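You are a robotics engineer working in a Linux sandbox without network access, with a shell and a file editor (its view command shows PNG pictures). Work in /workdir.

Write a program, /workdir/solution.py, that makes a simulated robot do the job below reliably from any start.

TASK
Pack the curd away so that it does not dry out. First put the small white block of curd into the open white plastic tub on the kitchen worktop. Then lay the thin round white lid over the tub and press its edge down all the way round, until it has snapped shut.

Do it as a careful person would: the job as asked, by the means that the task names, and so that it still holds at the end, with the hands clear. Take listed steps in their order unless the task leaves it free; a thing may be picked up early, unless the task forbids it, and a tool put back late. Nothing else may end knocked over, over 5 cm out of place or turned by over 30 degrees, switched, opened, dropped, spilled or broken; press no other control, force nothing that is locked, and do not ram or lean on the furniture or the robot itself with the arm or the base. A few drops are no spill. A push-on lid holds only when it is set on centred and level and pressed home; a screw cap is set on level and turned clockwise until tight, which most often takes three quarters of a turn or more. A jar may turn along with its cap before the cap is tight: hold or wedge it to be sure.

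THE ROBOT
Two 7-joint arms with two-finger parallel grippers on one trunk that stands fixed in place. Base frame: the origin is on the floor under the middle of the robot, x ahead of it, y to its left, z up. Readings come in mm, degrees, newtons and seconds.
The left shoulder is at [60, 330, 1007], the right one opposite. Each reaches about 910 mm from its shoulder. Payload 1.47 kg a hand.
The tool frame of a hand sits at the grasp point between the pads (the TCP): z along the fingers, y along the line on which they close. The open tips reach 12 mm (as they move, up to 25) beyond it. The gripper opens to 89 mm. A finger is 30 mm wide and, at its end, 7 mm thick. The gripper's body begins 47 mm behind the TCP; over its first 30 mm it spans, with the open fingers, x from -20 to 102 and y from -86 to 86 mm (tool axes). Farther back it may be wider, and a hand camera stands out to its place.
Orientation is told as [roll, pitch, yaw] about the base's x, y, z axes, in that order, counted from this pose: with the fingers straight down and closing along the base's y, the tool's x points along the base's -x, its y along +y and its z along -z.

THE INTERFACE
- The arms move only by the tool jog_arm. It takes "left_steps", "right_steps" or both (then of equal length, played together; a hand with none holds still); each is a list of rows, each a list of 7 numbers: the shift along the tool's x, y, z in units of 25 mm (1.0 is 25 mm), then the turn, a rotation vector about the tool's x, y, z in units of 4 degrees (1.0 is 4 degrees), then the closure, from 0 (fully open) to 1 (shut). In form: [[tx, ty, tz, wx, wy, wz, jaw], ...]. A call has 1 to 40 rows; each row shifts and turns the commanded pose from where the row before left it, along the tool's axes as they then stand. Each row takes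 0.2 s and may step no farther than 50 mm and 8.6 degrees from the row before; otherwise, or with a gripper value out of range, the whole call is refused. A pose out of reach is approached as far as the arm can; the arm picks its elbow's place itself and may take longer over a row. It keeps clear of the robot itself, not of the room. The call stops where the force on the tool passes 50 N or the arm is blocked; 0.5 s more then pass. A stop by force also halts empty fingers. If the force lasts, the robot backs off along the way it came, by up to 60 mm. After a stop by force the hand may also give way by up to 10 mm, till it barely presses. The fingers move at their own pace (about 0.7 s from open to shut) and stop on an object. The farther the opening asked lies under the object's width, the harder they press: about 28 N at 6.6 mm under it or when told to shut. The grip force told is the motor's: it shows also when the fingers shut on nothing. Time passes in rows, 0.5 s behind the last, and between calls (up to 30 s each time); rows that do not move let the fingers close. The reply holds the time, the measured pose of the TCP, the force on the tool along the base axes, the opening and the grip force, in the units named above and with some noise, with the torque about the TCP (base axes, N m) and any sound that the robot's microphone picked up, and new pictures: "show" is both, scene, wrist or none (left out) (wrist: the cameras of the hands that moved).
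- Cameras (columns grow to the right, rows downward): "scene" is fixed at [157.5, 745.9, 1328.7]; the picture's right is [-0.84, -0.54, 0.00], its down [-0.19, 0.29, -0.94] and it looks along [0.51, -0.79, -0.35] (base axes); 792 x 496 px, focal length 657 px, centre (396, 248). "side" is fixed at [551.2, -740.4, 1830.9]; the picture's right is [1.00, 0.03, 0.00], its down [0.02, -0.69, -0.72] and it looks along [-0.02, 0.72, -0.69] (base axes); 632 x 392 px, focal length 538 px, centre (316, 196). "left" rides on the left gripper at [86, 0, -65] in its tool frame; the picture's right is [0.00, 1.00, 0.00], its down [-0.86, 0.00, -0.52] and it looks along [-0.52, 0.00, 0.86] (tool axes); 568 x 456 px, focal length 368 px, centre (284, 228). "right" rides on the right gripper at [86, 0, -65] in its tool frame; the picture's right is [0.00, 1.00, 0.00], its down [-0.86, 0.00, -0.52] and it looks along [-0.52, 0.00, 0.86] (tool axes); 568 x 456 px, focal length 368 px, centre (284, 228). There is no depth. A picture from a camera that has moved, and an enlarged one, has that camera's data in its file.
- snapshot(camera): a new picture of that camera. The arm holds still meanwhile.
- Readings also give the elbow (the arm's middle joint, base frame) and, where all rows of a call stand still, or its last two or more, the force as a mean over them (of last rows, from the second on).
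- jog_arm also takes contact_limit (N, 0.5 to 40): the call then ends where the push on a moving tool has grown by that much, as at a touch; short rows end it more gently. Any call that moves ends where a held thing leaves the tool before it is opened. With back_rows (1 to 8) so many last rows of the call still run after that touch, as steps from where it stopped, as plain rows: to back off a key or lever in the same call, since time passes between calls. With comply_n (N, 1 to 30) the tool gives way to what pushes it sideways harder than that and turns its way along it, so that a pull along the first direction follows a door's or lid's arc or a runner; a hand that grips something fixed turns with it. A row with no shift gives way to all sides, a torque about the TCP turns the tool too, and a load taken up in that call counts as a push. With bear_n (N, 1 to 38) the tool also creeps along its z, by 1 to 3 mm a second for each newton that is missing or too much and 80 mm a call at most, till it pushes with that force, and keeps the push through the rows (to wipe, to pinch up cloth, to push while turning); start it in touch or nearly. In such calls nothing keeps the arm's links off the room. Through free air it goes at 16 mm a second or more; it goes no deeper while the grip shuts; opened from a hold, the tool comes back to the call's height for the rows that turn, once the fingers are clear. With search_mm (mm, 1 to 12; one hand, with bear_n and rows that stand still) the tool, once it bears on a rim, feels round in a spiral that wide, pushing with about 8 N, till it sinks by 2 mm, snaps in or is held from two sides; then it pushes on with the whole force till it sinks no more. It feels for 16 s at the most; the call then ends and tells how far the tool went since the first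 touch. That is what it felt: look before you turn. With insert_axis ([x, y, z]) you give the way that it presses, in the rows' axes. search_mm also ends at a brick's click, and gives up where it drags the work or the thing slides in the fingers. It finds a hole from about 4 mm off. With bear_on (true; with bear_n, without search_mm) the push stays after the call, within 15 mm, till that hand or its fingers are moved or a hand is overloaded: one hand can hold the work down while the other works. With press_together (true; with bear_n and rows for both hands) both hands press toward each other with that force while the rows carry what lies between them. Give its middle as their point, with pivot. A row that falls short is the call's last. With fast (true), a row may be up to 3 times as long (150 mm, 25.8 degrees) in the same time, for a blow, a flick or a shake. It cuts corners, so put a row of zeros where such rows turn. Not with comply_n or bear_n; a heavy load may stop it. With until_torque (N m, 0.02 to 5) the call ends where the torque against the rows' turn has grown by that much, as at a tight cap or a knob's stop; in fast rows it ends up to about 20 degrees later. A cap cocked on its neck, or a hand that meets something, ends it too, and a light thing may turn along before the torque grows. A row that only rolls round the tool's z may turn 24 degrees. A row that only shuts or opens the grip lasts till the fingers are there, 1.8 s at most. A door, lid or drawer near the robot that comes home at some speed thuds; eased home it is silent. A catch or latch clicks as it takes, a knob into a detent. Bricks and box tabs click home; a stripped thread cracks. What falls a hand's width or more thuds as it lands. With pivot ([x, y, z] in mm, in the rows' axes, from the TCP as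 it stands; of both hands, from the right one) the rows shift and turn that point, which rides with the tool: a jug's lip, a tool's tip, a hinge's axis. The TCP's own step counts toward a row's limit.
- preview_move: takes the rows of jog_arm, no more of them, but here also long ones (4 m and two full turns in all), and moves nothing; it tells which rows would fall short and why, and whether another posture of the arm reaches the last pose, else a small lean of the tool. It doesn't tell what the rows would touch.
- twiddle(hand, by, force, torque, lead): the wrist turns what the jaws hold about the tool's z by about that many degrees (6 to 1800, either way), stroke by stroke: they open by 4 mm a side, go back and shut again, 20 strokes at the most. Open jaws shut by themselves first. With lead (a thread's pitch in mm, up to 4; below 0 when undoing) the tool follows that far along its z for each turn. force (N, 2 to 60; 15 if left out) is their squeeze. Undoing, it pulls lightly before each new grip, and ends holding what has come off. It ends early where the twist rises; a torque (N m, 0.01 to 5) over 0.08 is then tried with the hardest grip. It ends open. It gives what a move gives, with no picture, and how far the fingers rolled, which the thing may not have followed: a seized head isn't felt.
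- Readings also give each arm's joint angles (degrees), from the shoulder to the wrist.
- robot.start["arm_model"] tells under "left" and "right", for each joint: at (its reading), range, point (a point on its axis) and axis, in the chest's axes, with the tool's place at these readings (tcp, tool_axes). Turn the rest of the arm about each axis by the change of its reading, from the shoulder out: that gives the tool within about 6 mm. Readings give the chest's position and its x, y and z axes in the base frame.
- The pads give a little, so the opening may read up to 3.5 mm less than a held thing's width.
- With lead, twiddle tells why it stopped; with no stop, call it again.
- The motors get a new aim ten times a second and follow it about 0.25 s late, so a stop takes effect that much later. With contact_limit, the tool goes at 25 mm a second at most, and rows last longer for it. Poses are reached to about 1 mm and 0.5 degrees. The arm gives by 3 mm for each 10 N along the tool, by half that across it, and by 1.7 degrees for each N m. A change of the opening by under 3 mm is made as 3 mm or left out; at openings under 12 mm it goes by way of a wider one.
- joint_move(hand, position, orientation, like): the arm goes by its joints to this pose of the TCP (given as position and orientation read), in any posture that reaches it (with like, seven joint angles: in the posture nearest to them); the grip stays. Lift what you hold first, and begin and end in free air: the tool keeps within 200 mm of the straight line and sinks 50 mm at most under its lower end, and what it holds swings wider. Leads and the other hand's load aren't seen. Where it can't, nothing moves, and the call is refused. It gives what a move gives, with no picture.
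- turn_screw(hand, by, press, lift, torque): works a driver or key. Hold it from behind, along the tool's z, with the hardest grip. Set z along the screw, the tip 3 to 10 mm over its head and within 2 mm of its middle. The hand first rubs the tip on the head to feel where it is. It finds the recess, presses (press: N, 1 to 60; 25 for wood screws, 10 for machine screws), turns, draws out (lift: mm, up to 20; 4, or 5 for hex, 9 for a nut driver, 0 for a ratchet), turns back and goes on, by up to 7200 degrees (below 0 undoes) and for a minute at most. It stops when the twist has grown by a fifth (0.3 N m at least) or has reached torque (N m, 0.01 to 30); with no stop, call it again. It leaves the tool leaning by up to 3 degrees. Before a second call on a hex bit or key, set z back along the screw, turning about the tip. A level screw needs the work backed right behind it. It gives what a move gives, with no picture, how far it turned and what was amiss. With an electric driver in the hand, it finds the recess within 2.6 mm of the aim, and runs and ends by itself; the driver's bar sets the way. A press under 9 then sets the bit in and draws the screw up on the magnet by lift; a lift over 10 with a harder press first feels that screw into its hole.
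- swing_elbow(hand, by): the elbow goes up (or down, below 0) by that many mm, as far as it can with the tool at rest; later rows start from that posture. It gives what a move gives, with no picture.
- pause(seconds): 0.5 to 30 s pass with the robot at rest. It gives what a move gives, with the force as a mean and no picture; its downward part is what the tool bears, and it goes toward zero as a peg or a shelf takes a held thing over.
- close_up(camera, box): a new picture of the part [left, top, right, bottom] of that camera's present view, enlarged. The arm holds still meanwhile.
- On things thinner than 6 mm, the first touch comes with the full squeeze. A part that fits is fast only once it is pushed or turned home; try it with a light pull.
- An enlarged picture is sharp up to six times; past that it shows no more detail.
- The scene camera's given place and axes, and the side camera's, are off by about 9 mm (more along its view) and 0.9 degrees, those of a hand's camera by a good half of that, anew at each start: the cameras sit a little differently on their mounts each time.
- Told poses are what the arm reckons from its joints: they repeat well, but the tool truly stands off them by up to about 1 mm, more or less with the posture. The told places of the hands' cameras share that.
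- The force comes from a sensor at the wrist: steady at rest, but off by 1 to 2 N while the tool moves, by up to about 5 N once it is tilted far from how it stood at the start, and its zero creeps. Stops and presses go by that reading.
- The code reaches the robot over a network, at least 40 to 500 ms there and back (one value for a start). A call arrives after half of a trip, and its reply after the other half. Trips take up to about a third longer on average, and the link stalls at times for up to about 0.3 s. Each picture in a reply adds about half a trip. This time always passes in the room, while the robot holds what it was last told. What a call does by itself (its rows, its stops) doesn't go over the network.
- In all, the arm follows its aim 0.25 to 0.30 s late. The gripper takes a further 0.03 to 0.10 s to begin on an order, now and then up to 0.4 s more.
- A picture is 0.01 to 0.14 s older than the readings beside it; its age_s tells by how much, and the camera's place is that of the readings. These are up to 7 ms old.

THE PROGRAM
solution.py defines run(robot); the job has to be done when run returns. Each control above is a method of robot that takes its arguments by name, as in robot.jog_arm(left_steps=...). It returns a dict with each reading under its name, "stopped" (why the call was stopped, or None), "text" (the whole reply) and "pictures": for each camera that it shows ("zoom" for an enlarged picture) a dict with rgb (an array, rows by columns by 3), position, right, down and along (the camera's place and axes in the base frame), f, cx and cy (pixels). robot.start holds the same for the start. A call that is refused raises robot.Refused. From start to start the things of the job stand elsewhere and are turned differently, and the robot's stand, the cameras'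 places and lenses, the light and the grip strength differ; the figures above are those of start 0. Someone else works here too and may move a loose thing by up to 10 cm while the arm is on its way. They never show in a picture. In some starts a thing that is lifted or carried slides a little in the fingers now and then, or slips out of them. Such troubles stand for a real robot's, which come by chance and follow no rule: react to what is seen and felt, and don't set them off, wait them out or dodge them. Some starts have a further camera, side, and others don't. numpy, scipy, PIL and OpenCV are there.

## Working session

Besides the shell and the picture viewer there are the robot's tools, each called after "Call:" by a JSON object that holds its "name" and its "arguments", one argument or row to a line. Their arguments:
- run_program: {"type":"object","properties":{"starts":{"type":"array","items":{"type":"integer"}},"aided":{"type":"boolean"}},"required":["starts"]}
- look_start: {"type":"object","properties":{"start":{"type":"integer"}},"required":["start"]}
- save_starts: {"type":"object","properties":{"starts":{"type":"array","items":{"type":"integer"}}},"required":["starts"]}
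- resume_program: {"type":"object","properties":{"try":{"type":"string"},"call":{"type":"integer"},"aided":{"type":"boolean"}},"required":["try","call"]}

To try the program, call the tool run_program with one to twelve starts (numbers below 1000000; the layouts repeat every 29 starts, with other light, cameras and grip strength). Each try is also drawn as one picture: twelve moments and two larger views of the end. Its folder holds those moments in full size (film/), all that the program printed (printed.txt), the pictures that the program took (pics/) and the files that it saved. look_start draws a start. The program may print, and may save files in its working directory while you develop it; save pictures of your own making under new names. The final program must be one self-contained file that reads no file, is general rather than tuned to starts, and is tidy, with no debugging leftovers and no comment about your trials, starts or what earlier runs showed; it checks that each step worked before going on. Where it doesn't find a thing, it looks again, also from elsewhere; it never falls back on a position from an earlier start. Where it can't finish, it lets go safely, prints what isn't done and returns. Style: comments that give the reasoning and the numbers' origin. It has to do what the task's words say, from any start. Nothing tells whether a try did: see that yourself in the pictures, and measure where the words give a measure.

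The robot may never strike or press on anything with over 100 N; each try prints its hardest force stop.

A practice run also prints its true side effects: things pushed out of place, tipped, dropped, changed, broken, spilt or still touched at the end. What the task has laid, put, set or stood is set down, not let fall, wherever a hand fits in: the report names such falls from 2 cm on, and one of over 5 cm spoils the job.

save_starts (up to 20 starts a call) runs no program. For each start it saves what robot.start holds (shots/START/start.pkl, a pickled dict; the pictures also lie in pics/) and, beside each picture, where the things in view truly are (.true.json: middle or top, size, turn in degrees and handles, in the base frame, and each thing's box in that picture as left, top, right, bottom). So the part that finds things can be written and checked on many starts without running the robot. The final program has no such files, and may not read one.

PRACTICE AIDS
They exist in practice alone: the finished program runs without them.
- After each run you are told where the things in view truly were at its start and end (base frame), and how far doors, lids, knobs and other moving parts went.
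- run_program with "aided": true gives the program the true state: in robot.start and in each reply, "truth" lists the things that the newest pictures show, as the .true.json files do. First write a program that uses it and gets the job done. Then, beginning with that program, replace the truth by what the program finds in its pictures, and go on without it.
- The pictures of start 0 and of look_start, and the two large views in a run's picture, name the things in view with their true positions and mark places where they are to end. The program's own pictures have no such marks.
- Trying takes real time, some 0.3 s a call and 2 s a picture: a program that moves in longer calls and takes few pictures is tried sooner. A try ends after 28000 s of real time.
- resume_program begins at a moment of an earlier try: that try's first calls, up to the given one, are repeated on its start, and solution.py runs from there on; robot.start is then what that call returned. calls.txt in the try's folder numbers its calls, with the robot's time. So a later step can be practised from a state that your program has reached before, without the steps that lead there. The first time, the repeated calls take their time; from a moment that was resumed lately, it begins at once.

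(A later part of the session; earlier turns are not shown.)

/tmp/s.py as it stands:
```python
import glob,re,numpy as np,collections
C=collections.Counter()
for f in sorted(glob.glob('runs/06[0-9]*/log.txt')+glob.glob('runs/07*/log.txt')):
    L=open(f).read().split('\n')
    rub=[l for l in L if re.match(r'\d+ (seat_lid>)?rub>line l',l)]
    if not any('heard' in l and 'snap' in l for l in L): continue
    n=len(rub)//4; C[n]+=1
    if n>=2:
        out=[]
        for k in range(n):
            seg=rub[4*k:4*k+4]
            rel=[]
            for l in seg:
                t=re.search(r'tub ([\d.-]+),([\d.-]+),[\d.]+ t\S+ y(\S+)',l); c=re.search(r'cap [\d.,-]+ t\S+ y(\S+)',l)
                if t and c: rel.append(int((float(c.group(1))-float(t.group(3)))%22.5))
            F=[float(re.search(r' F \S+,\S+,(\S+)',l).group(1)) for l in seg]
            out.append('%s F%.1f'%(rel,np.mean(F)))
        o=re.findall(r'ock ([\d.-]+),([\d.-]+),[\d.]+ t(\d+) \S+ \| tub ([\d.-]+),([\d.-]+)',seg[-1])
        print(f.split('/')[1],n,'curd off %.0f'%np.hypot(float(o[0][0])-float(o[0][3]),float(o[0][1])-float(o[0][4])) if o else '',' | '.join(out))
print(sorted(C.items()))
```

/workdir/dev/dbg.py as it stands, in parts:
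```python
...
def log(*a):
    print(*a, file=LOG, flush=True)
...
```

```bash
cd /workdir/dev && sed -n 1,400p p5_job.py
```

```text
# ---------------------------------------------------------------- the job

class Job(Hands):
    """The steps of the job, with what is known about the things."""

    def __init__(self, robot):
        super().__init__(robot)
        self.lid = self.curd = None    # where they last lay on the worktop
        self.taken_at = {}             # the pose in which a hand last took a thing, and the lift from there
        self.home = None               # where the tub stood at first; it goes back there, whoever has moved it
        self.berth = None              # where it is meant to stand now: at home, or aside to leave room for the hands
        self.doubted = {}              # where a close look last failed to show a thing
        # Too hard a touch turns the tub along with the lid, too light a one slips on it: so the tries differ.
        self.seating_forces = itertools.cycle((1.4, 0.6, 1.0))
        self.unpressed = [-30, 0, 30, 210, 180, 150]    # the sides of the lid whose edge is still to be pressed

    # ---- finding things

    def survey(self):
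        """Find the furniture and the things, and correct the cameras' mounts."""
        views = {}
        for hand in ("right", "left"):    # high over the worktop's front, the camera straight down
            position = np.array([590.0, 190.0 * SIDE[hand], 1130.0])
            self.transfer(hand, self.arms[hand].postures(position, downward(180, -CAMERA_TILT))[0])
            views[hand] = self.picture(hand)
        self.map_room(views)
        middle = np.array([self.room.edge + 150, 0.0])
        tub, lid = (max((find_ring(view, radius, z, middle, 450) for view in views.values()),
                        key=lambda ring: ring.share) for radius, z in ((TUB_R, RIM), (LID_R, TOP + LID_H)))
        self.room.tub = tub.centre if tub.share > 0.33 else None    # first guesses: each gets a closer look
        self.lid = lid.centre if lid.share > 0.33 else None
        curd = find_curd(views["left"], self.room, self.lid)
        self.curd = None if curd is None else curd[0]
        self.calibrate("right", self.locate_lid, LID_R, TOP + LID_H)
        self.calibrate("left", self.locate_tub, TUB_R, RIM)
        self.map_room({hand: view.remounted(self.mount[hand]) for hand, view in views.items()})
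        self.home = self.berth = self.locate_tub().centre
        return True

    def map_room(self, views):
        edges = [find_edge(view, 545.0, 120.0, view.position[1] + np.arange(-200, 200, 4.0))
                 for view in views.values()]
        edges = [edge for edge in edges if edge is not None]
        if not edges:
            raise Failed("the worktop's edge is not to be seen")
        edge, tub = float(np.mean(edges)), self.room.tub
        crate = find_crate(views["left"], edge)
        self.room = Room(edge, crate, find_seam(views.values(), edge, crate))
        self.room.tub = tub

    def calibrate(self, hand, locate, radius, z):
        """Fit the camera's mount to four views of one circle; again if the thing moved between them."""
        for _ in range(3):
            rings = [locate(hand)]
            centre = at(rings[0].centre, z)
            for swing, slant in ((-50, 8), (50, 8), (0, 22)):
                rings.append(find_ring(self.look(hand, centre, 280.0, swing, slant), radius, z, centre, 25))
            if min(ring.share for ring in rings) > 0.6:
                mount, misfit = fit_mount(rings)
                if misfit < 0.9:
                    self.mount[hand] = mount
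                    return
        raise Failed(f"the {hand} camera's views do not agree")

    def locate(self, hand, what, last, z, find):
        """Look at a thing where it last was, else search the worktop; ends with the camera over it.

        `find(view)` gives the thing's place and a description of it, or None.
        """
        if not self.holds(OTHER[hand]):
            self.park(OTHER[hand])
        room = self.room
        ys = np.arange(room.end + 160, room.crate, 170.0)[::-SIDE[hand]]
        places = [((room.edge + x, y), 380.0 - (z - TOP) / 2) for x in (140, 260) for y in ys]
        if last is not None:
            places = [(last, 280.0), (last, 380.0)] + places
        for place, height in places:
            try:
                for _ in range(3):
                    found = find(self.look(hand, at(place, z), height))
                    if found is None:
                        break
                    if distance(found[0], place) < 30 and height == 280.0:
                        return found[1]
                    place, height = found[0], 280.0
            except OutOfReach:
                continue
        raise Failed(f"the {what} is not to be found")

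    def locate_tub(self, hand="left"):
        """The rim of the open tub."""
        def find(view):
            ring = find_ring(view, TUB_R, RIM, view.on_plane(view.centre, RIM), 260)
            if ring.share > 0.3 and is_covered(view, ring.centre):    # that is the lid, held up
                ring = find_ring(view, TUB_R, RIM, ring.centre, 260, beyond=40)
            return (ring.centre, ring) if ring.share > 0.55 and not is_covered(view, ring.centre) else None
        ring = self.locate(hand, "tub", self.room.tub, RIM, find)
        self.room.tub = ring.centre
        return ring

    def locate_lid(self, hand="right"):
        """The lid on the worktop."""
        def find(view):
            ring = find_ring(view, LID_R, TOP + LID_H, view.on_plane(view.centre, TOP), 260)
            return (ring.centre, ring) if ring.share > 0.55 else None
        ring = self.locate(hand, "lid", self.lid, TOP + LID_H, find)
        self.lid = ring.centre
        return ring

    def locate_curd(self, hand):
        """Notes the curd's place and gives its turn and outline."""
        def find(view):
            found = find_curd(view, self.room, self.lid)
            return None if found is None else (found[0], found)
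        self.curd, yaw, outline = self.locate(hand, "curd", self.curd, TOP + CURD_H / 2, find)
        return yaw, outline

    def confirm(self, what, place, seen):
        """Fail if a close look does not show a thing, unless the look from above has found it there once more."""
        if not seen and (what not in self.doubted or distance(self.doubted[what], place) > 5):
            self.doubted[what] = place
            raise Failed(f"the {what} is no longer where it was")

    def lid_on_tub(self):
        """The lid's middle if it lies on the tub, else None. The tub is then found by its foot, from aslant."""
        self.park("right")
        place = self.room.tub
        for _ in range(3):
            lid = find_ring(self.look("left", at(place, RIM)), LID_R, LID_SEATED, place, 130)
            log('on tub', lid.centre - self.room.tub, lid.share, lid.scale, is_covered(lid.view, lid.centre))
            if lid.share < 0.5 or not is_covered(lid.view, lid.centre):
                return None
            if distance(lid.centre, place) < 15:
                break
            place = lid.centre
        for around in (0, -55, 45):    # the white foot does not show against the worktop's white front
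            view = self.look("left", at(lid.centre, RIM - 40), 300.0, slant=36, around=around)
            foot = find_ring(view, TUB_FOOT_R, TOP, lid.centre, 60)
            log('foot', foot.centre, foot.share, 'lid', lid.centre)
            if foot.share > 0.22:
                break
        self.room.tub = foot.centre if foot.share > 0.22 else lid.centre
        return lid.centre

    # ---- the curd

    def space(self, place):
        """How much room the curd would have round it at this place on the worktop."""
        gap = self.room.clearance(np.array([[*place[:2], TOP + CURD_H / 2, CURD_R]]), worktop=False)
        gap = min(gap, place[0] - self.room.edge - 25)
        return gap if self.lid is None else min(gap, distance(place, self.lid) - LID_R - CURD_R)

    def plan_grasp(self, hand, yaw):
        """Opening, posture before the grasp, grasp pose and the two legs of the lift; None if no grasp fits.

        Best is an upright hand square to the curd's faces with room all round; in a corner the
        hand may lean, stand a little askew or off the middle, and open less. Costs count in mm
        of room: a degree of lean is worth half a millimetre, and more than 15 mm is no gain.
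        """
        options = [(0.5 * abs(lean) + abs(sideways) + 0.4 * abs(askew) + 1.5 * abs(aside) - spare,
                    yaw + 90 * quarter + askew, lean, sideways, aside, CURD_W + 0.45 * abs(askew) + 2 * spare)
                   for lean, sideways, quarter, askew, aside, spare in itertools.product(
                       range(-48, 49, 8), (0, -10, 10), range(4), range(-36, 37, 12), (0, -10, 10), (14, 9))]
        out = max(30 * bearing(np.arange(0, 360, 30.0)), key=lambda shift: self.space(self.curd + shift[:2]))
        best, shut = None, hand_balls(44)
        for cost, heading, lean, sideways, aside, opening in sorted(options):
            if best is not None and cost - 15 > best[0]:
                break
            axes, opening = downward(heading, lean, sideways), min(opening, OPEN)
            grasp = (at(self.curd, TOP + CURD_H / 2) + aside * bearing(heading)
                     - axes[:, 2] * (tip_reach(46) + CURD_H / 2 - OVERLAP))
            balls = placed(shut, grasp, axes)
            short = max(TOP + 4 - (balls[:, 2] - balls[:, 3]).min(), 0) / -axes[2, 2]    # to stay off the worktop
            grasp -= short * axes[:, 2]
            shape = hand_balls(opening)
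            gap = self.room.clearance(placed(shape, grasp, axes), worktop=False)
            if short > 6 or gap < 3 or best is not None and cost - min(gap, 15) > best[0]:
                continue
            before = self.posture(hand, grasp - 70 * axes[:, 2], axes, 4.0, shape)
            gap = -1 if before is None else self.sweep(hand, before, [grasp], shape, worktop=False)
            start = None if gap < 3 else self.arms[hand].solve(grasp, axes, before)
            if start is None:
                continue
            shape = np.vstack([shut, self.holding_curd(grasp, axes)])
            for free, back in itertools.product((0, 1), (0, 50)):    # out of a corner first, if need be, then up
                lift = [grasp + free * out + 15 * UP, grasp + free * out + [-back, 0, CARRY - TOP]]
                least = min(gap, self.sweep(hand, start, lift, shape, worktop=False))
                # Well in from the worktop's edge, a curd that slips does not fall to the floor.
                risk = 0.1 * max(self.room.edge + 70 - lift[1][0], 0)
                total = cost - min(least, 15) + free + back / 50 + risk + self.strain(hand, start)
                if least > 3 and (best is None or total < best[0]):
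                    best = total, opening, before, grasp, axes, lift
        return None if best is None else best[1:]

    def holding_curd(self, position, axes):
        """The curd as balls in the frame of a tool that has this pose."""
        centre = axes.T @ (at(self.curd, TOP + CURD_H / 2) - position)
        across = np.cross(axes.T @ UP, [0, 1, 0])
        return np.array([[*(centre + a * across + [0, b, 0]), CURD_H / 2] for a in (-8, 8) for b in (-8, 8)])

    def strain(self, hand, joints):
        """A cost for postures near a joint's end or at full stretch, where the arm would swing its elbow about."""
        arm = self.arms[hand]
        spare = min((joints - arm.low).min(), (arm.high - joints).min())
        return 0.5 * max(20 - spare, 0) + 0.3 * max(45 - joints[3], 0)

    def choose_grasp(self, yaw):
        """The hand and its plan: the left, or the right where only that one fits. None if neither does."""
        plans = ((hand, self.plan_grasp(hand, yaw)) for hand in SIDE)
        return next((pair for pair in plans if pair[1] is not None), None)

    def slide_tub(self, by):
        """Draw the open tub along with the shut left fingers against the inside of its wall."""
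        heading = np.degrees(np.arctan2(by[1], by[0]))
        ahead = bearing(heading)
        spot = at(self.room.tub, RIM - 25) + 25 * ahead
        pull = at(by, 0) + 28 * ahead    # at the most: a finger's flat meets the wall 53 mm from the axis
        joints, axes = self.upright("left", spot, 0.0, heading + np.array([90, 270, 45, 135, 225, 315]),
                                    [55 * UP, 0 * UP, pull, pull + 55 * UP])
        inside = spot - fingertip(axes, 0.0)
        balls = placed(hand_balls(0.0), inside - at(self.room.tub, 0), axes)
        slack = next(free for free in itertools.count() if wall_gap(balls + np.r_[free * ahead, 0]) < 0)
        self.park("right")
        self.grip("left", 0.0)
        self.transfer("left", joints)
        if not self.line("left", inside, axes, step=4.0, contact_limit=2.0):
            self.shift("left", at(by, 0) + slack * ahead, step=4.0, contact_limit=5.0)
            self.shift("left", -10 * ahead)
        self.shift("left", 60 * UP)

    def berths(self):
        """Other places for the tub: its home, then ever farther from there, toward the robot or sideways."""
        places = [self.home] + [self.home + length * bearing(angle)[:2] for length in (20, 35, 60, 90)
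                                for angle in (180, 150, 210, 120, 240, 90, 270)]
        return [place for place in places if distance(place, self.room.tub) > 12]

    def move_tub(self, places, fits):
        """Slide the open tub to the first of these places that is free and where `fits()`. False if none is."""
        room, tub = self.room, self.room.tub
        things = [(place, r) for place, r in ((self.curd, CURD_R), (self.lid, LID_R)) if place is not None]
        front = min(room.edge + 45, self.home[0] - 10)    # most of its foot stays on the worktop

        def space(place):
            return min(room.clearance(np.array([[*place, RIM - 30, TUB_R]]), tub=False, worktop=False),
                       place[0] - front, *(distance(place, p) - r - TUB_FOOT_R for p, r in things))

        places = [place for place in places if min(map(space, np.linspace(tub, place, 10))) > min(space(tub) - 2, 8)]
        for place in places[:40]:
            room.tub = place - 5 * (place - tub) / max(distance(place, tub), 5)    # it may fall a little short
            good = fits()
            room.tub = tub
            if good:
                with contextlib.suppress(OutOfReach):
                    self.slide_tub(place - tub)
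                    return True
        return False

    def plan_drag(self):
        """Hand, posture, axes and spot for a drag, or None.

        Shut, leaning fingers need less room than a grasp. They go as far over the curd as they can:
        behind its far edge they rake it along, while on its top they draw it by friction alone.
        """
        for beyond, sideways, hand in itertools.product((40, 25, 10), (0, -12, 12), SIDE):
            spot = at(self.curd + [beyond, 0], TOP + CURD_H + 2 - beyond / 4)    # its edges are rounded
            with contextlib.suppress(OutOfReach):
                return hand, *self.upright(hand, spot, 0.0, (180, 165, 0, 15, 345, 150, 30, 45),
                                           [DRAG + 30 * UP, 14 * UP, 0 * UP, DRAG], turn([sideways, -24, 0])), spot
        return None

    def make_way(self, yaw):
        """Where no grasp fits: slide the tub aside by as little as makes room, or drag the curd out of its nook."""
        rounds = [self.room.tub + length * bearing(np.arange(0, 360, 20.0))[:, :2] for length in (45, 90, 135)]
        places = [place for ring in rounds for place in sorted(ring, key=lambda p: -distance(p, self.curd))[:8]]
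        if self.move_tub(places, lambda: self.choose_grasp(yaw) is not None):
            return
        plan = self.plan_drag()
        if plan is not None:
            hand, joints, axes, spot = plan
            self.park(OTHER[hand])
            self.grip(hand, 0.0)
            self.transfer(hand, joints)
            self.touch_down(hand, spot - fingertip(axes, 0.0), axes)
            self.shift(hand, DRAG, step=4.0, contact_limit=4.0)
            self.move(hand, spot - fingertip(axes, 0.0) + DRAG + 30 * UP, axes)
        elif not self.move_tub(places, lambda: self.plan_drag() is not None):
            raise Failed("the curd lies where no hand fits")

    def squeeze_curd(self, hand, width):
        """Grip a curd of this width with about 2.5 N.

        It weighs 1.3 N and is held from 1.5 N on. It dents from 7 N on, which the jaws reach when
        they bounce on a grip of 4 N, or step on while in touch: so each try starts from clear of it.
        """
        asked = width - 6.5    # 3 mm for the outline's lumps, then 2 mm for each newton; rather too light at first
        while asked > min(width, CURD_W) - 16:    # a curd taken askew turns square to the fingers and gets narrower
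            self.grip(hand, width + 8)
            self.grip(hand, asked)
            force = self.squeeze(hand)
            log('squeeze', width, asked, force)
            if force > 1.8:
                return
            asked -= 1.5 * (2.5 - force)
        raise Failed("the fingers closed on nothing")

    def take_curd(self, hand, plan, yaw, outline):
        opening, before, grasp, axes, lift = plan
        self.park(OTHER[hand])
        self.grip(hand, opening)
        self.transfer(hand, before)
        self.move(hand, grasp - 48 * axes[:, 2], axes)
        self.confirm("curd", self.curd, curd_is_at(self.picture(hand), self.curd, yaw))    # from just above it
        if self.line(hand, grasp, axes, step=3.0, contact_limit=3.0):
            raise Failed("the fingers met something beside the curd")
        # To a hand that leans sideways, the curd is wider than its outline.
        self.squeeze_curd(hand, np.ptp(outline @ axes[:2, 1]) + abs(axes[2, 1]) * CURD_H / 2)
        self.load[hand], self.taken_at[hand] = self.holding_curd(*self.pose(hand)), (grasp, axes, lift)
        self.move(hand, lift[0], step=5.0)
        self.move(hand, lift[1], step=15.0)

    def plan_drop(self, hand):
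        """Posture over the tub and pose inside it, for the least fall with the curd about level; or None.

        The hand is wider than the tub: it is lowered until it is 2 mm from the wall with its jaws opened.
        """
        now = self.pose(hand)[1]
        held_yaw = np.degrees(np.arctan2(-now[0, 1], now[1, 1]))
        held_lean = np.degrees(np.arcsin(now[:, 2] @ bearing(held_yaw)))
        curd = self.load[hand]
        shape = np.vstack([hand_balls(self.width(hand) + 9), curd])
        options = []
        for lean, aside in itertools.product(range(-32, 33, 4), (-16, -8, 0, 8, 16)):
            axes = downward(0, lean)
            balls = placed(curd, 0, axes)
            position = at([aside, 0] - balls[:, :2].mean(0), RIM + 60)
            while wall_gap(placed(shape, position - UP, axes)) > 2 and position[2] > TOP + 40:
                position -= UP
            fall = position[2] + (balls[:, 2] - balls[:, 3]).min() - TUB_FLOOR
            for change in range(-180, 180, 20):
                cost = fall + 0.3 * abs(lean - held_lean) + 0.02 * abs(change) + 0.05 * abs(aside)
                options.append((cost, fall, held_yaw + change, lean, position))
        best = None
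        for cost, fall, yaw, lean, position in sorted(options, key=lambda option: option[0]):
            if best is not None and cost > best[0] or fall > 75:
                continue
            axes, inside = downward(yaw, lean), at(self.room.tub, 0) + turn(UP * yaw) @ position
            over = self.posture(hand, inside + (CARRY - TUB_FLOOR - fall) * UP, axes, 8.0, shape)
            if over is not None and self.sweep(hand, over, [inside], shape, tub=False) > 6:
                cost += self.strain(hand, over)
                if best is None or cost < best[0]:
                    best = cost, over, inside, axes
        return None if best is None else best[1:]

    def lower_curd(self, hand):
        self.check_held(hand)
        plan = self.plan_drop(hand)
        if plan is None:    # the leaning fingers of an empty hand reach farther, and can fetch the tub
            self.put_back(hand)
            self.move_tub(self.berths(), lambda: True)
            raise Failed("the tub stood where the hand with the curd does not fit")
        over, inside, axes = plan
        above = self.arms[hand].forward(over)[0]
        if self.sweep(hand, self.joints(hand), [above, inside], axes=axes, tub=False) > 6:
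            self.move(hand, above, axes, step=15.0)    # slowly: a curd that slips should not be flung at the tub
        else:
            self.transfer(hand, over)
        self.check_held(hand)
        height = above[2]
        # Look for the rim once with the curd just above it, and again before letting go.
        for z, step in ((height - 22, 10.0), (inside[2] + 35, 5.0)):
            if self.line(hand, at(inside, z), axes, step, contact_limit=3.0):
                raise Failed("the curd met something or slipped on its way into the tub")
            ring = find_ring(self.picture(hand), TUB_R, RIM, self.room.tub, 20)
            log('rim', ring.centre - self.room.tub, ring.share, ring.scale)
            self.confirm("tub", self.room.tub, ring.share > 0.25 and distance(ring.centre, self.room.tub) < 10)
        self.line(hand, inside, axes, step=4.0, contact_limit=3.0)
        # The hand is too wide to reach the floor: opened step by step, it lets the curd slide down the pads.
        width = self.width(hand)
        for wider in (2.6, 5.8, 9.0):
            self.grip(hand, width + wider)
        self.load[hand] = NOTHING
        self.move(hand, at(inside, height), step=15.0)

    def pack_curd(self):
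        """One try at the first step. True once the curd is seen in the tub."""
        hand = next((hand for hand in SIDE if self.holds(hand)), None)
        ring = self.locate_tub(hand or "left")
        log('relief', floor_relief(ring.view, ring.centre), is_covered(ring.view, ring.centre), self.room.tub - self.home)
        if hand is not None:
            self.lower_curd(hand)
        elif self.taken_at and floor_relief(ring.view, ring.centre) > 0.037:
            self.curd = None
            return True
        else:
            yaw, outline = self.locate_curd("left")
            choice = self.choose_grasp(yaw)
            if choice is None:
                self.make_way(yaw)
            else:
                self.take_curd(*choice, yaw, outline)
```

```bash
cd /workdir/dev && sed -n 400,790p p5_job.py
```

```text
                self.take_curd(*choice, yaw, outline)
                self.lower_curd(choice[0])
        return False

    # ---- the lid

    def upright(self, hand, spot, width, yaws, way, tilt=np.eye(3), twist=0.0):
        """Posture and axes that put the fingertips on `spot`, with the most room along `way` (shifts from there).

        The first `yaws` are preferred. Narrow fingers lean a little, so that they touch with one known
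        edge; open ones may stand flat.
        """
        best = None
        shape = np.vstack([placed(hand_balls(width), 0, turn(UP * angle)) for angle in {-twist, 0.0, twist}])
        leans = (0,) * (width == OPEN) + (8, -8, 16, -16, 24, -24, 32, -32, 40, -40)
        for lean, (rank, yaw) in itertools.product(leans, enumerate(yaws)):
            if best is not None and 0.5 * (abs(lean) + rank) - 20 > best[0]:
                continue
            axes = tilt @ downward(yaw, lean)
            position = spot - fingertip(axes, width)
            joints = self.posture(hand, position + way[0], axes, 4.0, shape)
            if joints is None:
                continue
            gap = self.sweep(hand, joints, [position + shift for shift in way[1:]], shape,
                             worktop=spot[2] > TOP + 20, tub=spot[2] < RIM - 30)
            cost = 0.5 * (abs(lean) + rank) - min(gap, 20) + self.strain(hand, joints)
            if gap > 3 and (best is None or cost < best[0]):
                best = cost, joints, axes
        if best is None:
            raise OutOfReach(f"the {hand} hand does not fit at {np.round(spot[:2])}")
        return best[1:]

    def draw_lid_to_edge(self):
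        """Slide the lid under two fingertips until about 40 mm of it stand over the worktop's edge.

        True if it lies upside down, as it may after a fall: its plate is then felt 6 mm lower.
        """
        room, upturned = self.room, None
        for _ in range(6):
            view = self.locate_lid("right").view
            edge = find_edge(view, room.edge, 25.0, self.lid[1] + np.r_[-150:-80:2.0, 80:150:2.0])
            edge = room.edge if edge is None or abs(edge - room.edge) > 8 else edge
            there = 12 < self.lid[0] - edge < 40 and distance(self.lid, room.tub) > LID_R + TUB_R + 20
            if there and upturned is not None:
                return upturned
            # Aimed 26 mm inside the edge, since the fingers slip a little on the lid; clear of the tub.
            goal = np.array([edge + 26, self.lid[1]])
            while distance(goal, room.tub) < LID_R + TUB_R + 35:
                goal[1] -= 5
            least = min(distance(self.lid, room.tub) - 2, LID_R + TUB_R + 5)
            for swerve in (0, 15, 30, 45, 60, 75, 90):
                pull = turn(UP * swerve) @ at(goal - self.lid, 0)
                if min(distance(self.lid + part * pull[:2], room.tub) for part in np.linspace(0, 1, 12)) > least:
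                    break
            spot = np.array([max(self.lid[0], edge + 26), self.lid[1], TOP + LID_H])    # press only over the worktop
            joints, axes = self.upright("right", spot, 40.0, range(0, 360, 30), [50 * UP, 0 * UP, pull, pull + 50 * UP])
            self.grip("right", 40.0)
            self.transfer("right", joints)
            touch = spot - fingertip(axes, 40.0)
            met, position = self.touch_down("right", touch, axes), self.pose("right")[0]
            log('lid felt', met, position[2] - touch[2])
            upturned = None
            if met and position[2] < touch[2] + 4:    # else the fingers are not on the lid
                upturned = bool(position[2] < touch[2] - 3)
                if not there:
                    self.rub("right", position + pull, axes, 5.0, step=5.0)    # the pads grip better than the worktop
            self.shift("right", 55 * UP)
        raise Failed("the lid does not come to the worktop's edge")

    def plan_pinch(self, upturned):
        """Posture before the pinch, its pose and the way up from there; the hand is rolled over for an upturned lid."""
        arm, best = self.arms["right"], None
        shape, carrying = hand_balls(35.0), np.vstack([hand_balls(LID_H), lid_balls(PINCHED)])
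        for heading in sorted(range(-40, 41, 5), key=abs):
            axes = level(heading) @ turn(UP * 180 * upturned)
            pinch = at(self.lid, TOP + LID_H / 2) - axes @ PINCHED
            joints = self.posture("right", pinch - 50 * axes[:, 2], axes, 5.0, shape)
            if joints is None:
                continue
            below = shape[shape[:, :3] @ axes[2] < 0]    # the lower finger passes under the lid, before the edge
            gap = min(self.sweep("right", joints, [pinch], shape, worktop=False),
                      self.room.clearance(placed(below, pinch, axes)))
            start = arm.solve(pinch + 22 * UP, axes, joints) if gap > 3 else None
            if start is None:
                continue
            # It comes in over the worktop before it rises, so that it lands there if it slips.
            for (low, high), right in itertools.product(((50, 120), (50, 85), (25, 50), (0, 0)), (0, 50)):
                cost = 0.2 * abs(heading) - min(gap, 15) + self.strain("right", joints) - 0.1 * high + 0.02 * right
                if best is not None and cost > best[0]:
                    continue
                lift = [pinch + shift for shift in ([0, 0, 22], [low, -right / 2, 22], [high, -right, CARRY - TOP])]
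                top = arm.solve(lift[-1], axes, start) if self.sweep("right", start, lift[1:], carrying) > 5 else None
                if top is None or upturned and min(self.gap("right", q, carrying) for q in arm.roll(top)) <= 20:
                    continue
                best = cost, joints, pinch, axes, lift
        if best is None:
            raise Failed("the lid lies where no pinch fits")
        return best[1:]

    def pinch_lid(self, upturned):
        """Take the overhanging part between level fingers, lift it and turn it right side up."""
        joints, pinch, axes, lift = self.plan_pinch(upturned)
        self.grip("right", 35.0)
        self.transfer("right", joints)
        if self.line("right", pinch, axes, step=5.0, contact_limit=5.0):
            raise Failed("the fingers met something before the lid")
        self.move("right", pinch, axes, within=1.2)
        self.grip("right", 0.0)
        if not 5 < self.width("right") < 14:
            raise Failed("the lid is not between the fingers")
        self.load["right"], self.taken_at["right"] = lid_balls(PINCHED), (pinch, axes, lift)
        for position, step in zip(lift, (6.0, 15.0, 15.0)):
            self.move("right", position, axes, step)
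        if upturned:
            arm = self.arms["right"]
            for joints in arm.roll(self.joints("right"))[6::6]:
                self.move("right", lift[-1], arm.forward(joints)[1])
            self.taken_at["right"] = pinch, self.pose("right")[1], lift

    def watch_lid(self):
        """The held lid's middle in the tool frame, from the left camera, which also checks that the tub stayed."""
        self.check_held("right")
        position, axes = self.pose("right")
        view = self.picture("left")
        middle = position + axes @ PINCHED - 3 * UP    # it sags
        lid = find_ring(view, LID_R, middle[2] + LID_H / 2, middle, 50)
        tub = find_ring(view, TUB_R, RIM, self.room.tub, 120, beyond=25)
        log('watch', lid.centre - middle[:2], lid.share, lid.scale, 'tub', tub.centre - self.room.tub, tub.share)
        if lid.share < 0.5:
            raise Failed("the lid is not to be seen in the fingers")
        # A tub that was moved would show its rim beside the lid, and the more of it the farther off it is.
        off = distance(tub.centre, lid.centre)
        self.confirm("tub", self.room.tub, off < 20 or tub.share < 0.38 + off / 500)
        return axes.T @ (at(lid.centre, middle[2] + 3) - position)

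    def lay_lid(self):
        """Hook the lid's far edge over the rim, let go and draw the fingers out."""
        hand = "right"
        heading = self.plan_laying(self.joints(hand))
        axes, ahead = level(heading), bearing(heading)
        beyond = at(self.room.tub, 0) + OVERSHOOT * ahead
        self.move(hand, at(beyond, CARRY + LID_H / 2) - axes @ PINCHED, axes, step=15.0)
        held = self.watch_lid()
        axes = level(heading, DIP)
        laid = at(beyond - axes @ held, LAID)
        self.move(hand, laid + 12 * UP, axes, step=6.0, within=1.5)
        self.move(hand, laid, axes, step=3.0, within=1.5)
        self.watch_lid()
        # Drawn back against the rim, the far skirt centres the light tub under the lid.
        self.move(hand, laid - (OVERSHOOT + 3) * ahead, axes, step=2.0)
        self.grip(hand, 15.0)
        self.load[hand] = NOTHING
        if held[2] < PINCHED[2] - 3:    # it has slid deeper, so a thicker part of the lower finger is over the rim
            self.shift(hand, 3.5 * UP)
        self.shift(hand, -40 * ahead, step=10.0)
        self.shift(hand, -25 * ahead + 30 * UP)

    def plan_laying(self, start):
        """The heading from which the level hand, coming from this posture, best reaches the tub."""
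        arm, shape = self.arms["right"], np.vstack([hand_balls(LID_H), lid_balls(PINCHED)])
        best, now = None, arm.forward(start)[1]
        for heading in range(-40, 61, 10):
            axes = level(heading)
            over = at(self.room.tub, CARRY + LID_H / 2) + OVERSHOOT * axes[:, 2] - axes @ PINCHED
            way = [over, at(over, LAID), at(over, LAID) - 70 * axes[:, 2]]
            gap = self.sweep("right", start, way, shape, axes, tub=False)
            joints = arm.solve(over, axes, start) if gap > 5 else None
            if joints is not None:
                cost = 0.1 * np.linalg.norm(turn_between(now, axes)) - min(gap, 25) + self.strain("right", joints)
                if best is None or cost < best[0]:
                    best = cost, heading
        if best is None:
            raise OutOfReach("the tub stands where the lid cannot be brought")
        return best[1]

    def lid_fits(self):
        """True if the tub stands where the lid can be laid, felt all over and twisted."""
        room = self.room
        top = at(room.tub, LID_SEATED)
        try:
            start = self.arms["right"].postures(np.array([room.edge - 50, -150, CARRY]), level(0))[0]
            heading = self.plan_laying(start)
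            self.upright("left", top, OPEN, heading + SEESAW, [70 * UP, -8 * UP], twist=TWIST + 4)
            for spot in top + 48 * bearing(np.arange(0, 360, 90.0)):
                self.upright("left", spot, 20.0, self.azimuth("left", spot) + ANY_WAY, [70 * UP, -8 * UP])
        except OutOfReach:
            return False
        return True

    def place_tub(self):
        """Slide the open tub back home, or as near to there as leaves room for the lid. True if it was moved."""
        if distance(self.room.tub, self.berth) < ASTRAY and self.lid_fits():
            return False
        moved = self.move_tub(self.berths(), self.lid_fits)
        if moved:
            self.locate_tub()
            self.berth = self.room.tub if distance(self.room.tub, self.home) > 12 else self.home
        return moved

    @contextlib.contextmanager
    def on_lid(self, offset, width, yaws=None, tilt=np.eye(3), twist=0.0, pull=np.zeros(3), aim=False):
        """Stand the left fingertips on the lid, `offset` from the tub's axis, and give its height there.

        Room is kept for the hand to `twist` and `pull` while it is down; afterward it is lifted.
        With `aim`, a last look from just above makes sure of the seated lid's place.
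        """
        hand, room = "left", self.room
        spot = at(room.tub, LID_SEATED) + offset
        if yaws is None:
            yaws = self.azimuth(hand, spot) + ANY_WAY
        joints, axes = self.upright(hand, spot, width, yaws, [70 * UP, -8 * UP, pull], tilt, twist)
        self.grip(hand, width)
        self.transfer(hand, joints)
        if aim:    # each press shifts the light tub by a millimetre or so
            lid = find_ring(self.picture(hand), LID_R, LID_SEATED, room.tub, 20)
            log('hover', lid.centre - room.tub, lid.share, lid.scale, 'true', np.array(TRUTH['cream tub cap']['centre'][:2]) - room.tub if TRUTH else '')
            seen = lid.share > 0.4 and distance(lid.centre, room.tub) < 8
            self.confirm("lid", room.tub, seen)
            if seen:
                spot += at(lid.centre - room.tub, 0)
                room.tub = lid.centre
        if not self.touch_down(hand, spot - fingertip(axes, width), axes):
            raise Failed("the fingers did not meet the lid")
        log('touch', offset[:2], self.pose(hand)[0][2] + fingertip(axes, width)[2])
        yield self.pose(hand)[0][2] + fingertip(axes, width)[2]
        self.shift(hand, 45 * UP)

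    def lid_height(self, offset):
        with self.on_lid(offset, 20.0) as height:
            return height

    def seat_lid(self, lid):
        """One try at making the lid's skirt drop all round the rim. True if it has.

        The skirt has under 1 mm of play and binds at some turns. Until it drops, it hangs outside
        the rim on one side and lies on it, 5 mm higher, on the other. With a fingertip on either side,
        the lid is drawn toward the middle and twisted to and fro, so lightly that the tub stays behind.
        """
        off = at(lid - self.room.tub, 0)
        if np.linalg.norm(off) < 4:    # too little for the camera to tell the side: feel for it
            if self.lid_height(np.zeros(3)) < LID_SEATED + 2.4:    # the middle of a cocked lid stands 3 mm higher
                return True
            ways = bearing(np.arange(0, 360, 90.0))
            off = -np.array([self.lid_height(48 * way) for way in ways]) @ ways
            off /= np.linalg.norm(off) + 1e-6
        low, length = np.degrees(np.arctan2(off[1], off[0])), np.linalg.norm(off)
        tilt = turn(2.5 * bearing(low + 90))    # keeps the low side of the skirt 3 mm under the rim
        with self.on_lid(off / 2, OPEN, low + SEESAW, tilt, TWIST, -off):
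            axis, (position, axes), force = at(self.room.tub, 0), self.pose("left"), next(self.seating_forces)
            for pull, angle in ((0.0, 0.0), (1.0, TWIST), (3.0, -TWIST), (4.0, 0.0)):
                spin = turn(UP * angle)
                goal = axis + spin @ (position - axis) - (length + pull) * bearing(low)
                self.rub("left", goal, spin @ axes, force, step=0.7)
        return False

    def draw_tub(self):
        """Slide the covered tub to its berth under both open fingertips; at 5 N, the lid takes it along."""
        pull = at(self.berth - self.room.tub, 0)
        try:
            with self.on_lid(np.zeros(3), OPEN, pull=pull):
                position, axes = self.pose("left")
                self.rub("left", position + pull, axes, 5.0, step=3.0)
        except OutOfReach as failed:    # it can still be shut where it stands
            print(f"The tub stays {distance(self.room.tub, self.home):.0f} mm from where it stood: {failed}.")
            self.berth = self.room.tub

    def press(self, offset, side, force):
        """Press straight down with both open fingertips, `offset` from the middle; gives the lid's height there.

        `side` is counted from the arm's line of reach; where the hand does not fit, it is taken a
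        little farther round.
        """
        room = self.room
        for yaw in self.azimuth("left", room.tub) + side + np.array([0, 12, -12, 24, -24, 36, -36]):
            way = bearing(yaw)
            reach = min(offset, max(room.tub[0] - room.edge - 15, 0) / max(-way[0], 1e-6))    # stay over the worktop
            with contextlib.suppress(OutOfReach), self.on_lid(reach * way, OPEN, (yaw, yaw + 180), aim=True) as height:
                met = self.shift("left", -24 * UP, step=1.0, contact_limit=force)
                if not met and self.state["left_contact_force"][2] < force / 2:
                    raise Failed("the lid gave way under the fingers")
                return height
        raise Failed("the hand does not fit over the lid's edge")

    def press_shut(self):
        """Press across the lid, then two points of its edge at a time, all the way round."""
        for force in (26.0, 34.0):    # it snaps at about 20 N; a push on one side alone would only rock it
            if not self.snapped:
                self.press(0.0, 0.0, force)
        if not self.snapped:
            raise Failed("the lid does not snap")
        # Fingers 89 mm apart and 40 mm from the middle stand on the lid's edge, over the tub's
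        # rim, while their joint push stays within the tub's foot and cannot tip it.
        while self.unpressed:
            if self.press(40.0, self.unpressed[0], 26.0) > LID_SEATED + 2.5:
                raise Failed("the lid's edge stood up")
            self.unpressed.pop(0)
        # The room for the hands is no longer needed.
        self.berth = self.home + (self.berth - self.home) * 20 / max(distance(self.berth, self.home), 20)

    def close_tub(self):
        """One try at the second step, from whatever state the lid is in. True once it is shut."""
        if self.holds("right"):
            self.draw_lid_aside()
            self.locate_tub()
            if self.pose("right")[1][2, 1] > 0.9 and self.lid_fits():    # the lid is right side up
                self.lay_lid()
            else:
                self.put_back("right")
            return False
        lid = self.lid_on_tub()
        log('astray', self.room.tub - self.home, self.berth - self.home)
        if lid is None:
            self.locate_tub()
            if not self.place_tub():
                upturned = self.draw_lid_to_edge()
                self.locate_tub()
                self.pinch_lid(upturned)
                self.lay_lid()
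        elif distance(self.room.tub, self.berth) > ASTRAY and distance(lid, self.room.tub) < 15:
            self.draw_tub()
        elif not self.unpressed:
            return distance(lid, self.room.tub) < 5
        elif self.snapped or self.seat_lid(lid):
            self.press_shut()
        return False

    def draw_lid_aside(self):
        """Take the held lid out of the camera's view of the tub, toward where it was picked up."""
        position, axes = self.pose("right")
        way = at(self.lid - (position + axes @ PINCHED)[:2], 0) + [60, 0, 0]
        self.move("right", position + way * min(1, 170 / np.linalg.norm(way)), step=15.0)

    # ---- the whole

    def until_done(self, step, tries):
        """Repeat a step, each time from a fresh look, until it says that it is done."""
        trouble = "it did not come right"
        for _ in range(tries):
            try:
                if step():
                    return
            except (Failed, self.robot.Refused) as failed:
                trouble = str(failed)
                print(f"Trying again: {trouble}.")
                log('FAILED', trouble)
                for hand in SIDE:
                    with contextlib.suppress(Failed, self.robot.Refused):    # the next try plans from where it is
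                        self.back_off(hand)
        raise Failed(trouble)

    def put_back(self, hand):
        """Set what a hand still holds down where it was taken."""
        position, axes, lift = self.taken_at[hand]
        if self.pose(hand)[0][2] > RIM:
            over = self.posture(hand, lift[-1], axes, 3.0)
            if over is None:
                raise Failed("there is no way back to where it lay")
            self.transfer(hand, over)
        for goal in [*lift[-2::-1], position]:
            if self.line(hand, goal, axes, step=3.0, contact_limit=3.0):
                break
        self.grip(hand, self.width(hand) + 20)
        self.load[hand] = NOTHING
        self.shift(hand, -70 * axes[:, 2])

    def stand_clear(self):
        """Both hands empty and back where they began."""
        for hand in sorted(SIDE, key=self.holds, reverse=True):
            try:
                if self.holds(hand):
                    self.put_back(hand)
                self.transfer(hand, self.arms[hand].zero)
            except (Failed, self.robot.Refused) as failed:
                print(f"The {hand} hand stays where it is: {failed}.")


def run(robot):
    job = Job(robot)
    # Each step with its number of tries. Untroubled, the curd takes two and the lid three or four;
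    # the rest leaves room for things that are moved, slip or bind.
    steps = [("find the things", job.survey, 3),
             ("put the curd into the tub", job.pack_curd, 12),
             ("lay the lid on and press it shut", job.close_tub, 22)]
    try:
        while steps:
            job.until_done(*steps[0][1:])
            steps.pop(0)
        print("The curd is in the tub; the lid has snapped shut and is pressed down all the way round.")
    except Exception as trouble:    # whatever went wrong, the hands have to let go and stand clear
        print(f"Not done: {'; '.join(name for name, _, _ in steps)}. The last trouble: {trouble}.")
    job.stand_clear()
```

```bash
cd /workdir && python3 /tmp/s.py 2>&1 | tail -40; grep -n "seat" dev/final_a.py.txt | head -20; grep -n "force" dev/final_a.py.txt | sed -n 1,40p; ls dev/old
```

```text
060_start8 2 curd off 18 [0, 1, 20, 2] F1.7 | [2, 5, 14, 5] F1.5
062_start1001 2 curd off 16 [9, 16, 15, 16] F0.8 | [17, 7, 14, 1] F1.1
072_start2011 2 curd off 25 [15, 19, 13, 16] F1.7 | [17, 2, 14, 0] F1.9
072_start2012 3 curd off 11 [21, 21, 20, 21] F1.8 | [21, 3, 20, 2] F1.4 | [2, 7, 14, 5] F1.2
079_start1024 6 curd off 24 [11, 11, 11, 11] F1.6 | [11, 11, 11, 11] F2.4 | [11, 12, 11, 11] F2.6 | [11, 11, 12, 12] F2.5 | [12, 15, 13, 17] F1.9 | [17, 6, 14, 3] F1.6
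079_start3015 2 curd off 25 [8, 9, 4, 5] F1.4 | [5, 7, 14, 1] F1.6
[(0, 35), (1, 29), (2, 4), (3, 1), (6, 1)]
1463:        With `aim`, a last look from just above makes sure of the seated lid's place.
1489:    def seat_lid(self, lid):
1573:        elif self.snapped or self.seat_lid(lid):
330:        """The grip force as a mean of three readings, since one alone is off by 0.3 N."""
331:        return np.mean([self.call("pause", seconds=0.5)[hand + "_finger_force"] for _ in range(3)])
337:        they are, and their force falls to its noise.
340:            if self.width(hand) < 5 or self.state[hand + "_finger_force"] < 0.7 and self.squeeze(hand) < 0.7:
408:        self.zero[hand] = -axes[:, 2] @ self.call("pause", seconds=0.5)[hand + "_contact_force"]
411:    def rub(self, hand, goal, axes, force, step):
412:        """After touch_down: go on level to this place, bearing down with `force`."""
413:        bear = float(max(force + self.zero[hand], 1.0))
1161:            force = self.squeeze(hand)
1162:            if force > 1.8:
1164:            asked -= 1.5 * (2.5 - force)
1519:    def press(self, offset, side, force):
1530:                met = self.shift("left", -24 * UP, step=1.0, contact_limit=force)
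1531:                if not met and self.state["left_contact_force"][2] < force / 2:
1538:        for force in (26.0, 34.0):    # it snaps at about 20 N; a push on one side alone would only rock it
1540:                self.press(0.0, 0.0, force)
p1_base.py
p2_robot.py
p3_vision.py
p4_find.py
p5_job.py
par.py
```

```bash
cd /workdir && sed -n 1489,1512p dev/final_a.py.txt; sed -n 95,135p dev/p2_robot.py; cat > /tmp/s2.py <<'E'
import glob,re,numpy as np,collections
rows=[]
for f in sorted(glob.glob('runs/0[678][0-9]*/log.txt')):
    L=open(f).read().split('\n')
    rub=[l for l in L if re.match(r'\d+ (seat_lid>)?rub>line l',l)]
    n=len(rub)//4
    for k in range(n):
        seg=rub[4*k:4*k+4]
        F=[float(re.search(r' F \S+,\S+,(\S+)',l).group(1)) for l in seg]
        rows.append((f.split('/')[1],k,n,round(np.mean(F),1),k==n-1))
for r in rows:
    if r[0]>='079' or r[2]>1: print(r)
import itertools
for lo,hi in ((0,1.0),(1.0,1.3),(1.3,1.6),(1.6,1.9),(1.9,9)):
    s=[r for r in rows if lo<=r[3]<hi]
    print(lo,hi,len(s),sum(r[4] for r in s))
E
python3 /tmp/s2.py
```

```text
    def seat_lid(self, lid):
        """One try at making the lid's skirt drop all round the rim. True if it has.

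        The skirt has under 1 mm of play and binds at some turns. Until it drops, it hangs outside
        the rim on one side and lies on it, 5 mm higher, on the other. With a fingertip on either side,
        the lid is drawn toward the middle and twisted to and fro, so lightly that the tub stays behind.
        """
        off = at(lid - self.room.tub, 0)
        if np.linalg.norm(off) < 4:    # too little for the camera to tell the side: feel for it
            if self.lid_height(np.zeros(3)) < LID_SEATED + 2.4:    # the middle of a cocked lid stands 3 mm higher
                return True
            ways = bearing(np.arange(0, 360, 90.0))
            off = -np.array([self.lid_height(48 * way) for way in ways]) @ ways
            off /= np.linalg.norm(off) + 1e-6
        low, length = np.degrees(np.arctan2(off[1], off[0])), np.linalg.norm(off)
        tilt = turn(2.5 * bearing(low + 90))    # keeps the low side of the skirt 3 mm under the rim
        with self.on_lid(off / 2, OPEN, low + SEESAW, tilt, TWIST, -off):
            axis, (position, axes) = at(self.room.tub, 0), self.pose("left")
            for pull, angle in ((0.0, 0.0), (1.0, TWIST), (3.0, -TWIST), (4.0, 0.0)):
                spin = turn(UP * angle)
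                goal = axis + spin @ (position - axis) - (length + pull) * bearing(low)
                self.rub("left", goal, spin @ axes, 1.4, step=0.7)
        return False


    def move(self, hand, position, axes=None, step=25.0, within=3.0):
        """A straight move through free air, which has to arrive."""
        for _ in range(3):
            if self.line(hand, position, axes, step):
                break
            if np.linalg.norm(self.pose(hand)[0] - position) < within:
                return
        raise Failed(f"the {hand} hand did not get where it was sent")

    def shift(self, hand, by, step=15.0, **options):
        return self.line(hand, self.pose(hand)[0] + by, step=step, **options)

    def touch_down(self, hand, position, axes):
        """Come down slowly on something that is expected under this pose. True if it was met.

        2 N is the lightest touch that stands out from the moving sensor's error.
        """
        self.move(hand, position + 14 * UP, axes)
        self.zero[hand] = -axes[:, 2] @ self.call("pause", seconds=0.5)[hand + "_contact_force"]
        return self.line(hand, position - 8 * UP, axes, step=1.0, contact_limit=2.0)

    def rub(self, hand, goal, axes, force, step):
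        """After touch_down: go on level to this place, bearing down with `force`."""
        bear = float(max(force + self.zero[hand], 1.0))
        self.line(hand, at(goal, self.pose(hand)[0][2]), axes, step, bear_n=bear)

    def gap(self, hand, joints, shape=None, **what):
        """Smallest gap between the room and the arm with its hand, in this posture."""
        arm = self.arms[hand]
        shape = self.shape(hand) if shape is None else shape
        return min(self.room.clearance(placed(shape, *arm.forward(joints)[:2]), **what),
                   self.room.clearance(arm.balls(joints)))

    def posture(self, hand, position, axes, margin=20.0, shape=None):
        """The posture with the highest elbow that keeps `margin` from the room, or None."""
        arm = self.arms[hand]
        shape = self.shape(hand) if shape is None else shape
        if self.room.clearance(placed(shape, position, axes)) <= margin:
            return None
        free = [q for q in arm.postures(position, axes) if self.gap(hand, q, shape) > margin]
('060_start8', 0, 2, np.float64(1.7), False)
('060_start8', 1, 2, np.float64(1.5), True)
('062_start1001', 0, 2, np.float64(0.8), False)
('062_start1001', 1, 2, np.float64(1.1), True)
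('072_start2011', 0, 2, np.float64(1.7), False)
('072_start2011', 1, 2, np.float64(1.8), True)
('072_start2012', 0, 3, np.float64(1.8), False)
('072_start2012', 1, 3, np.float64(1.4), False)
('072_start2012', 2, 3, np.float64(1.2), True)
('079_start1006', 0, 1, np.float64(1.8), True)
('079_start1024', 0, 6, np.float64(1.6), False)
('079_start1024', 1, 6, np.float64(2.4), False)
('079_start1024', 2, 6, np.float64(2.6), False)
('079_start1024', 3, 6, np.float64(2.5), False)
('079_start1024', 4, 6, np.float64(1.8), False)
('079_start1024', 5, 6, np.float64(1.6), True)
('079_start3015', 0, 2, np.float64(1.4), False)
('079_start3015', 1, 2, np.float64(1.6), True)
('082_start1006', 0, 2, np.float64(1.7), False)
('082_start1006', 1, 2, np.float64(1.0), True)
('082_start1025', 0, 3, np.float64(3.1), False)
('082_start1025', 1, 3, np.float64(2.0), False)
('082_start1025', 2, 3, np.float64(1.9), True)
0 1.0 4 3
1.0 1.3 10 10
1.3 1.6 11 9
1.6 1.9 19 13
1.9 9 7 2
```

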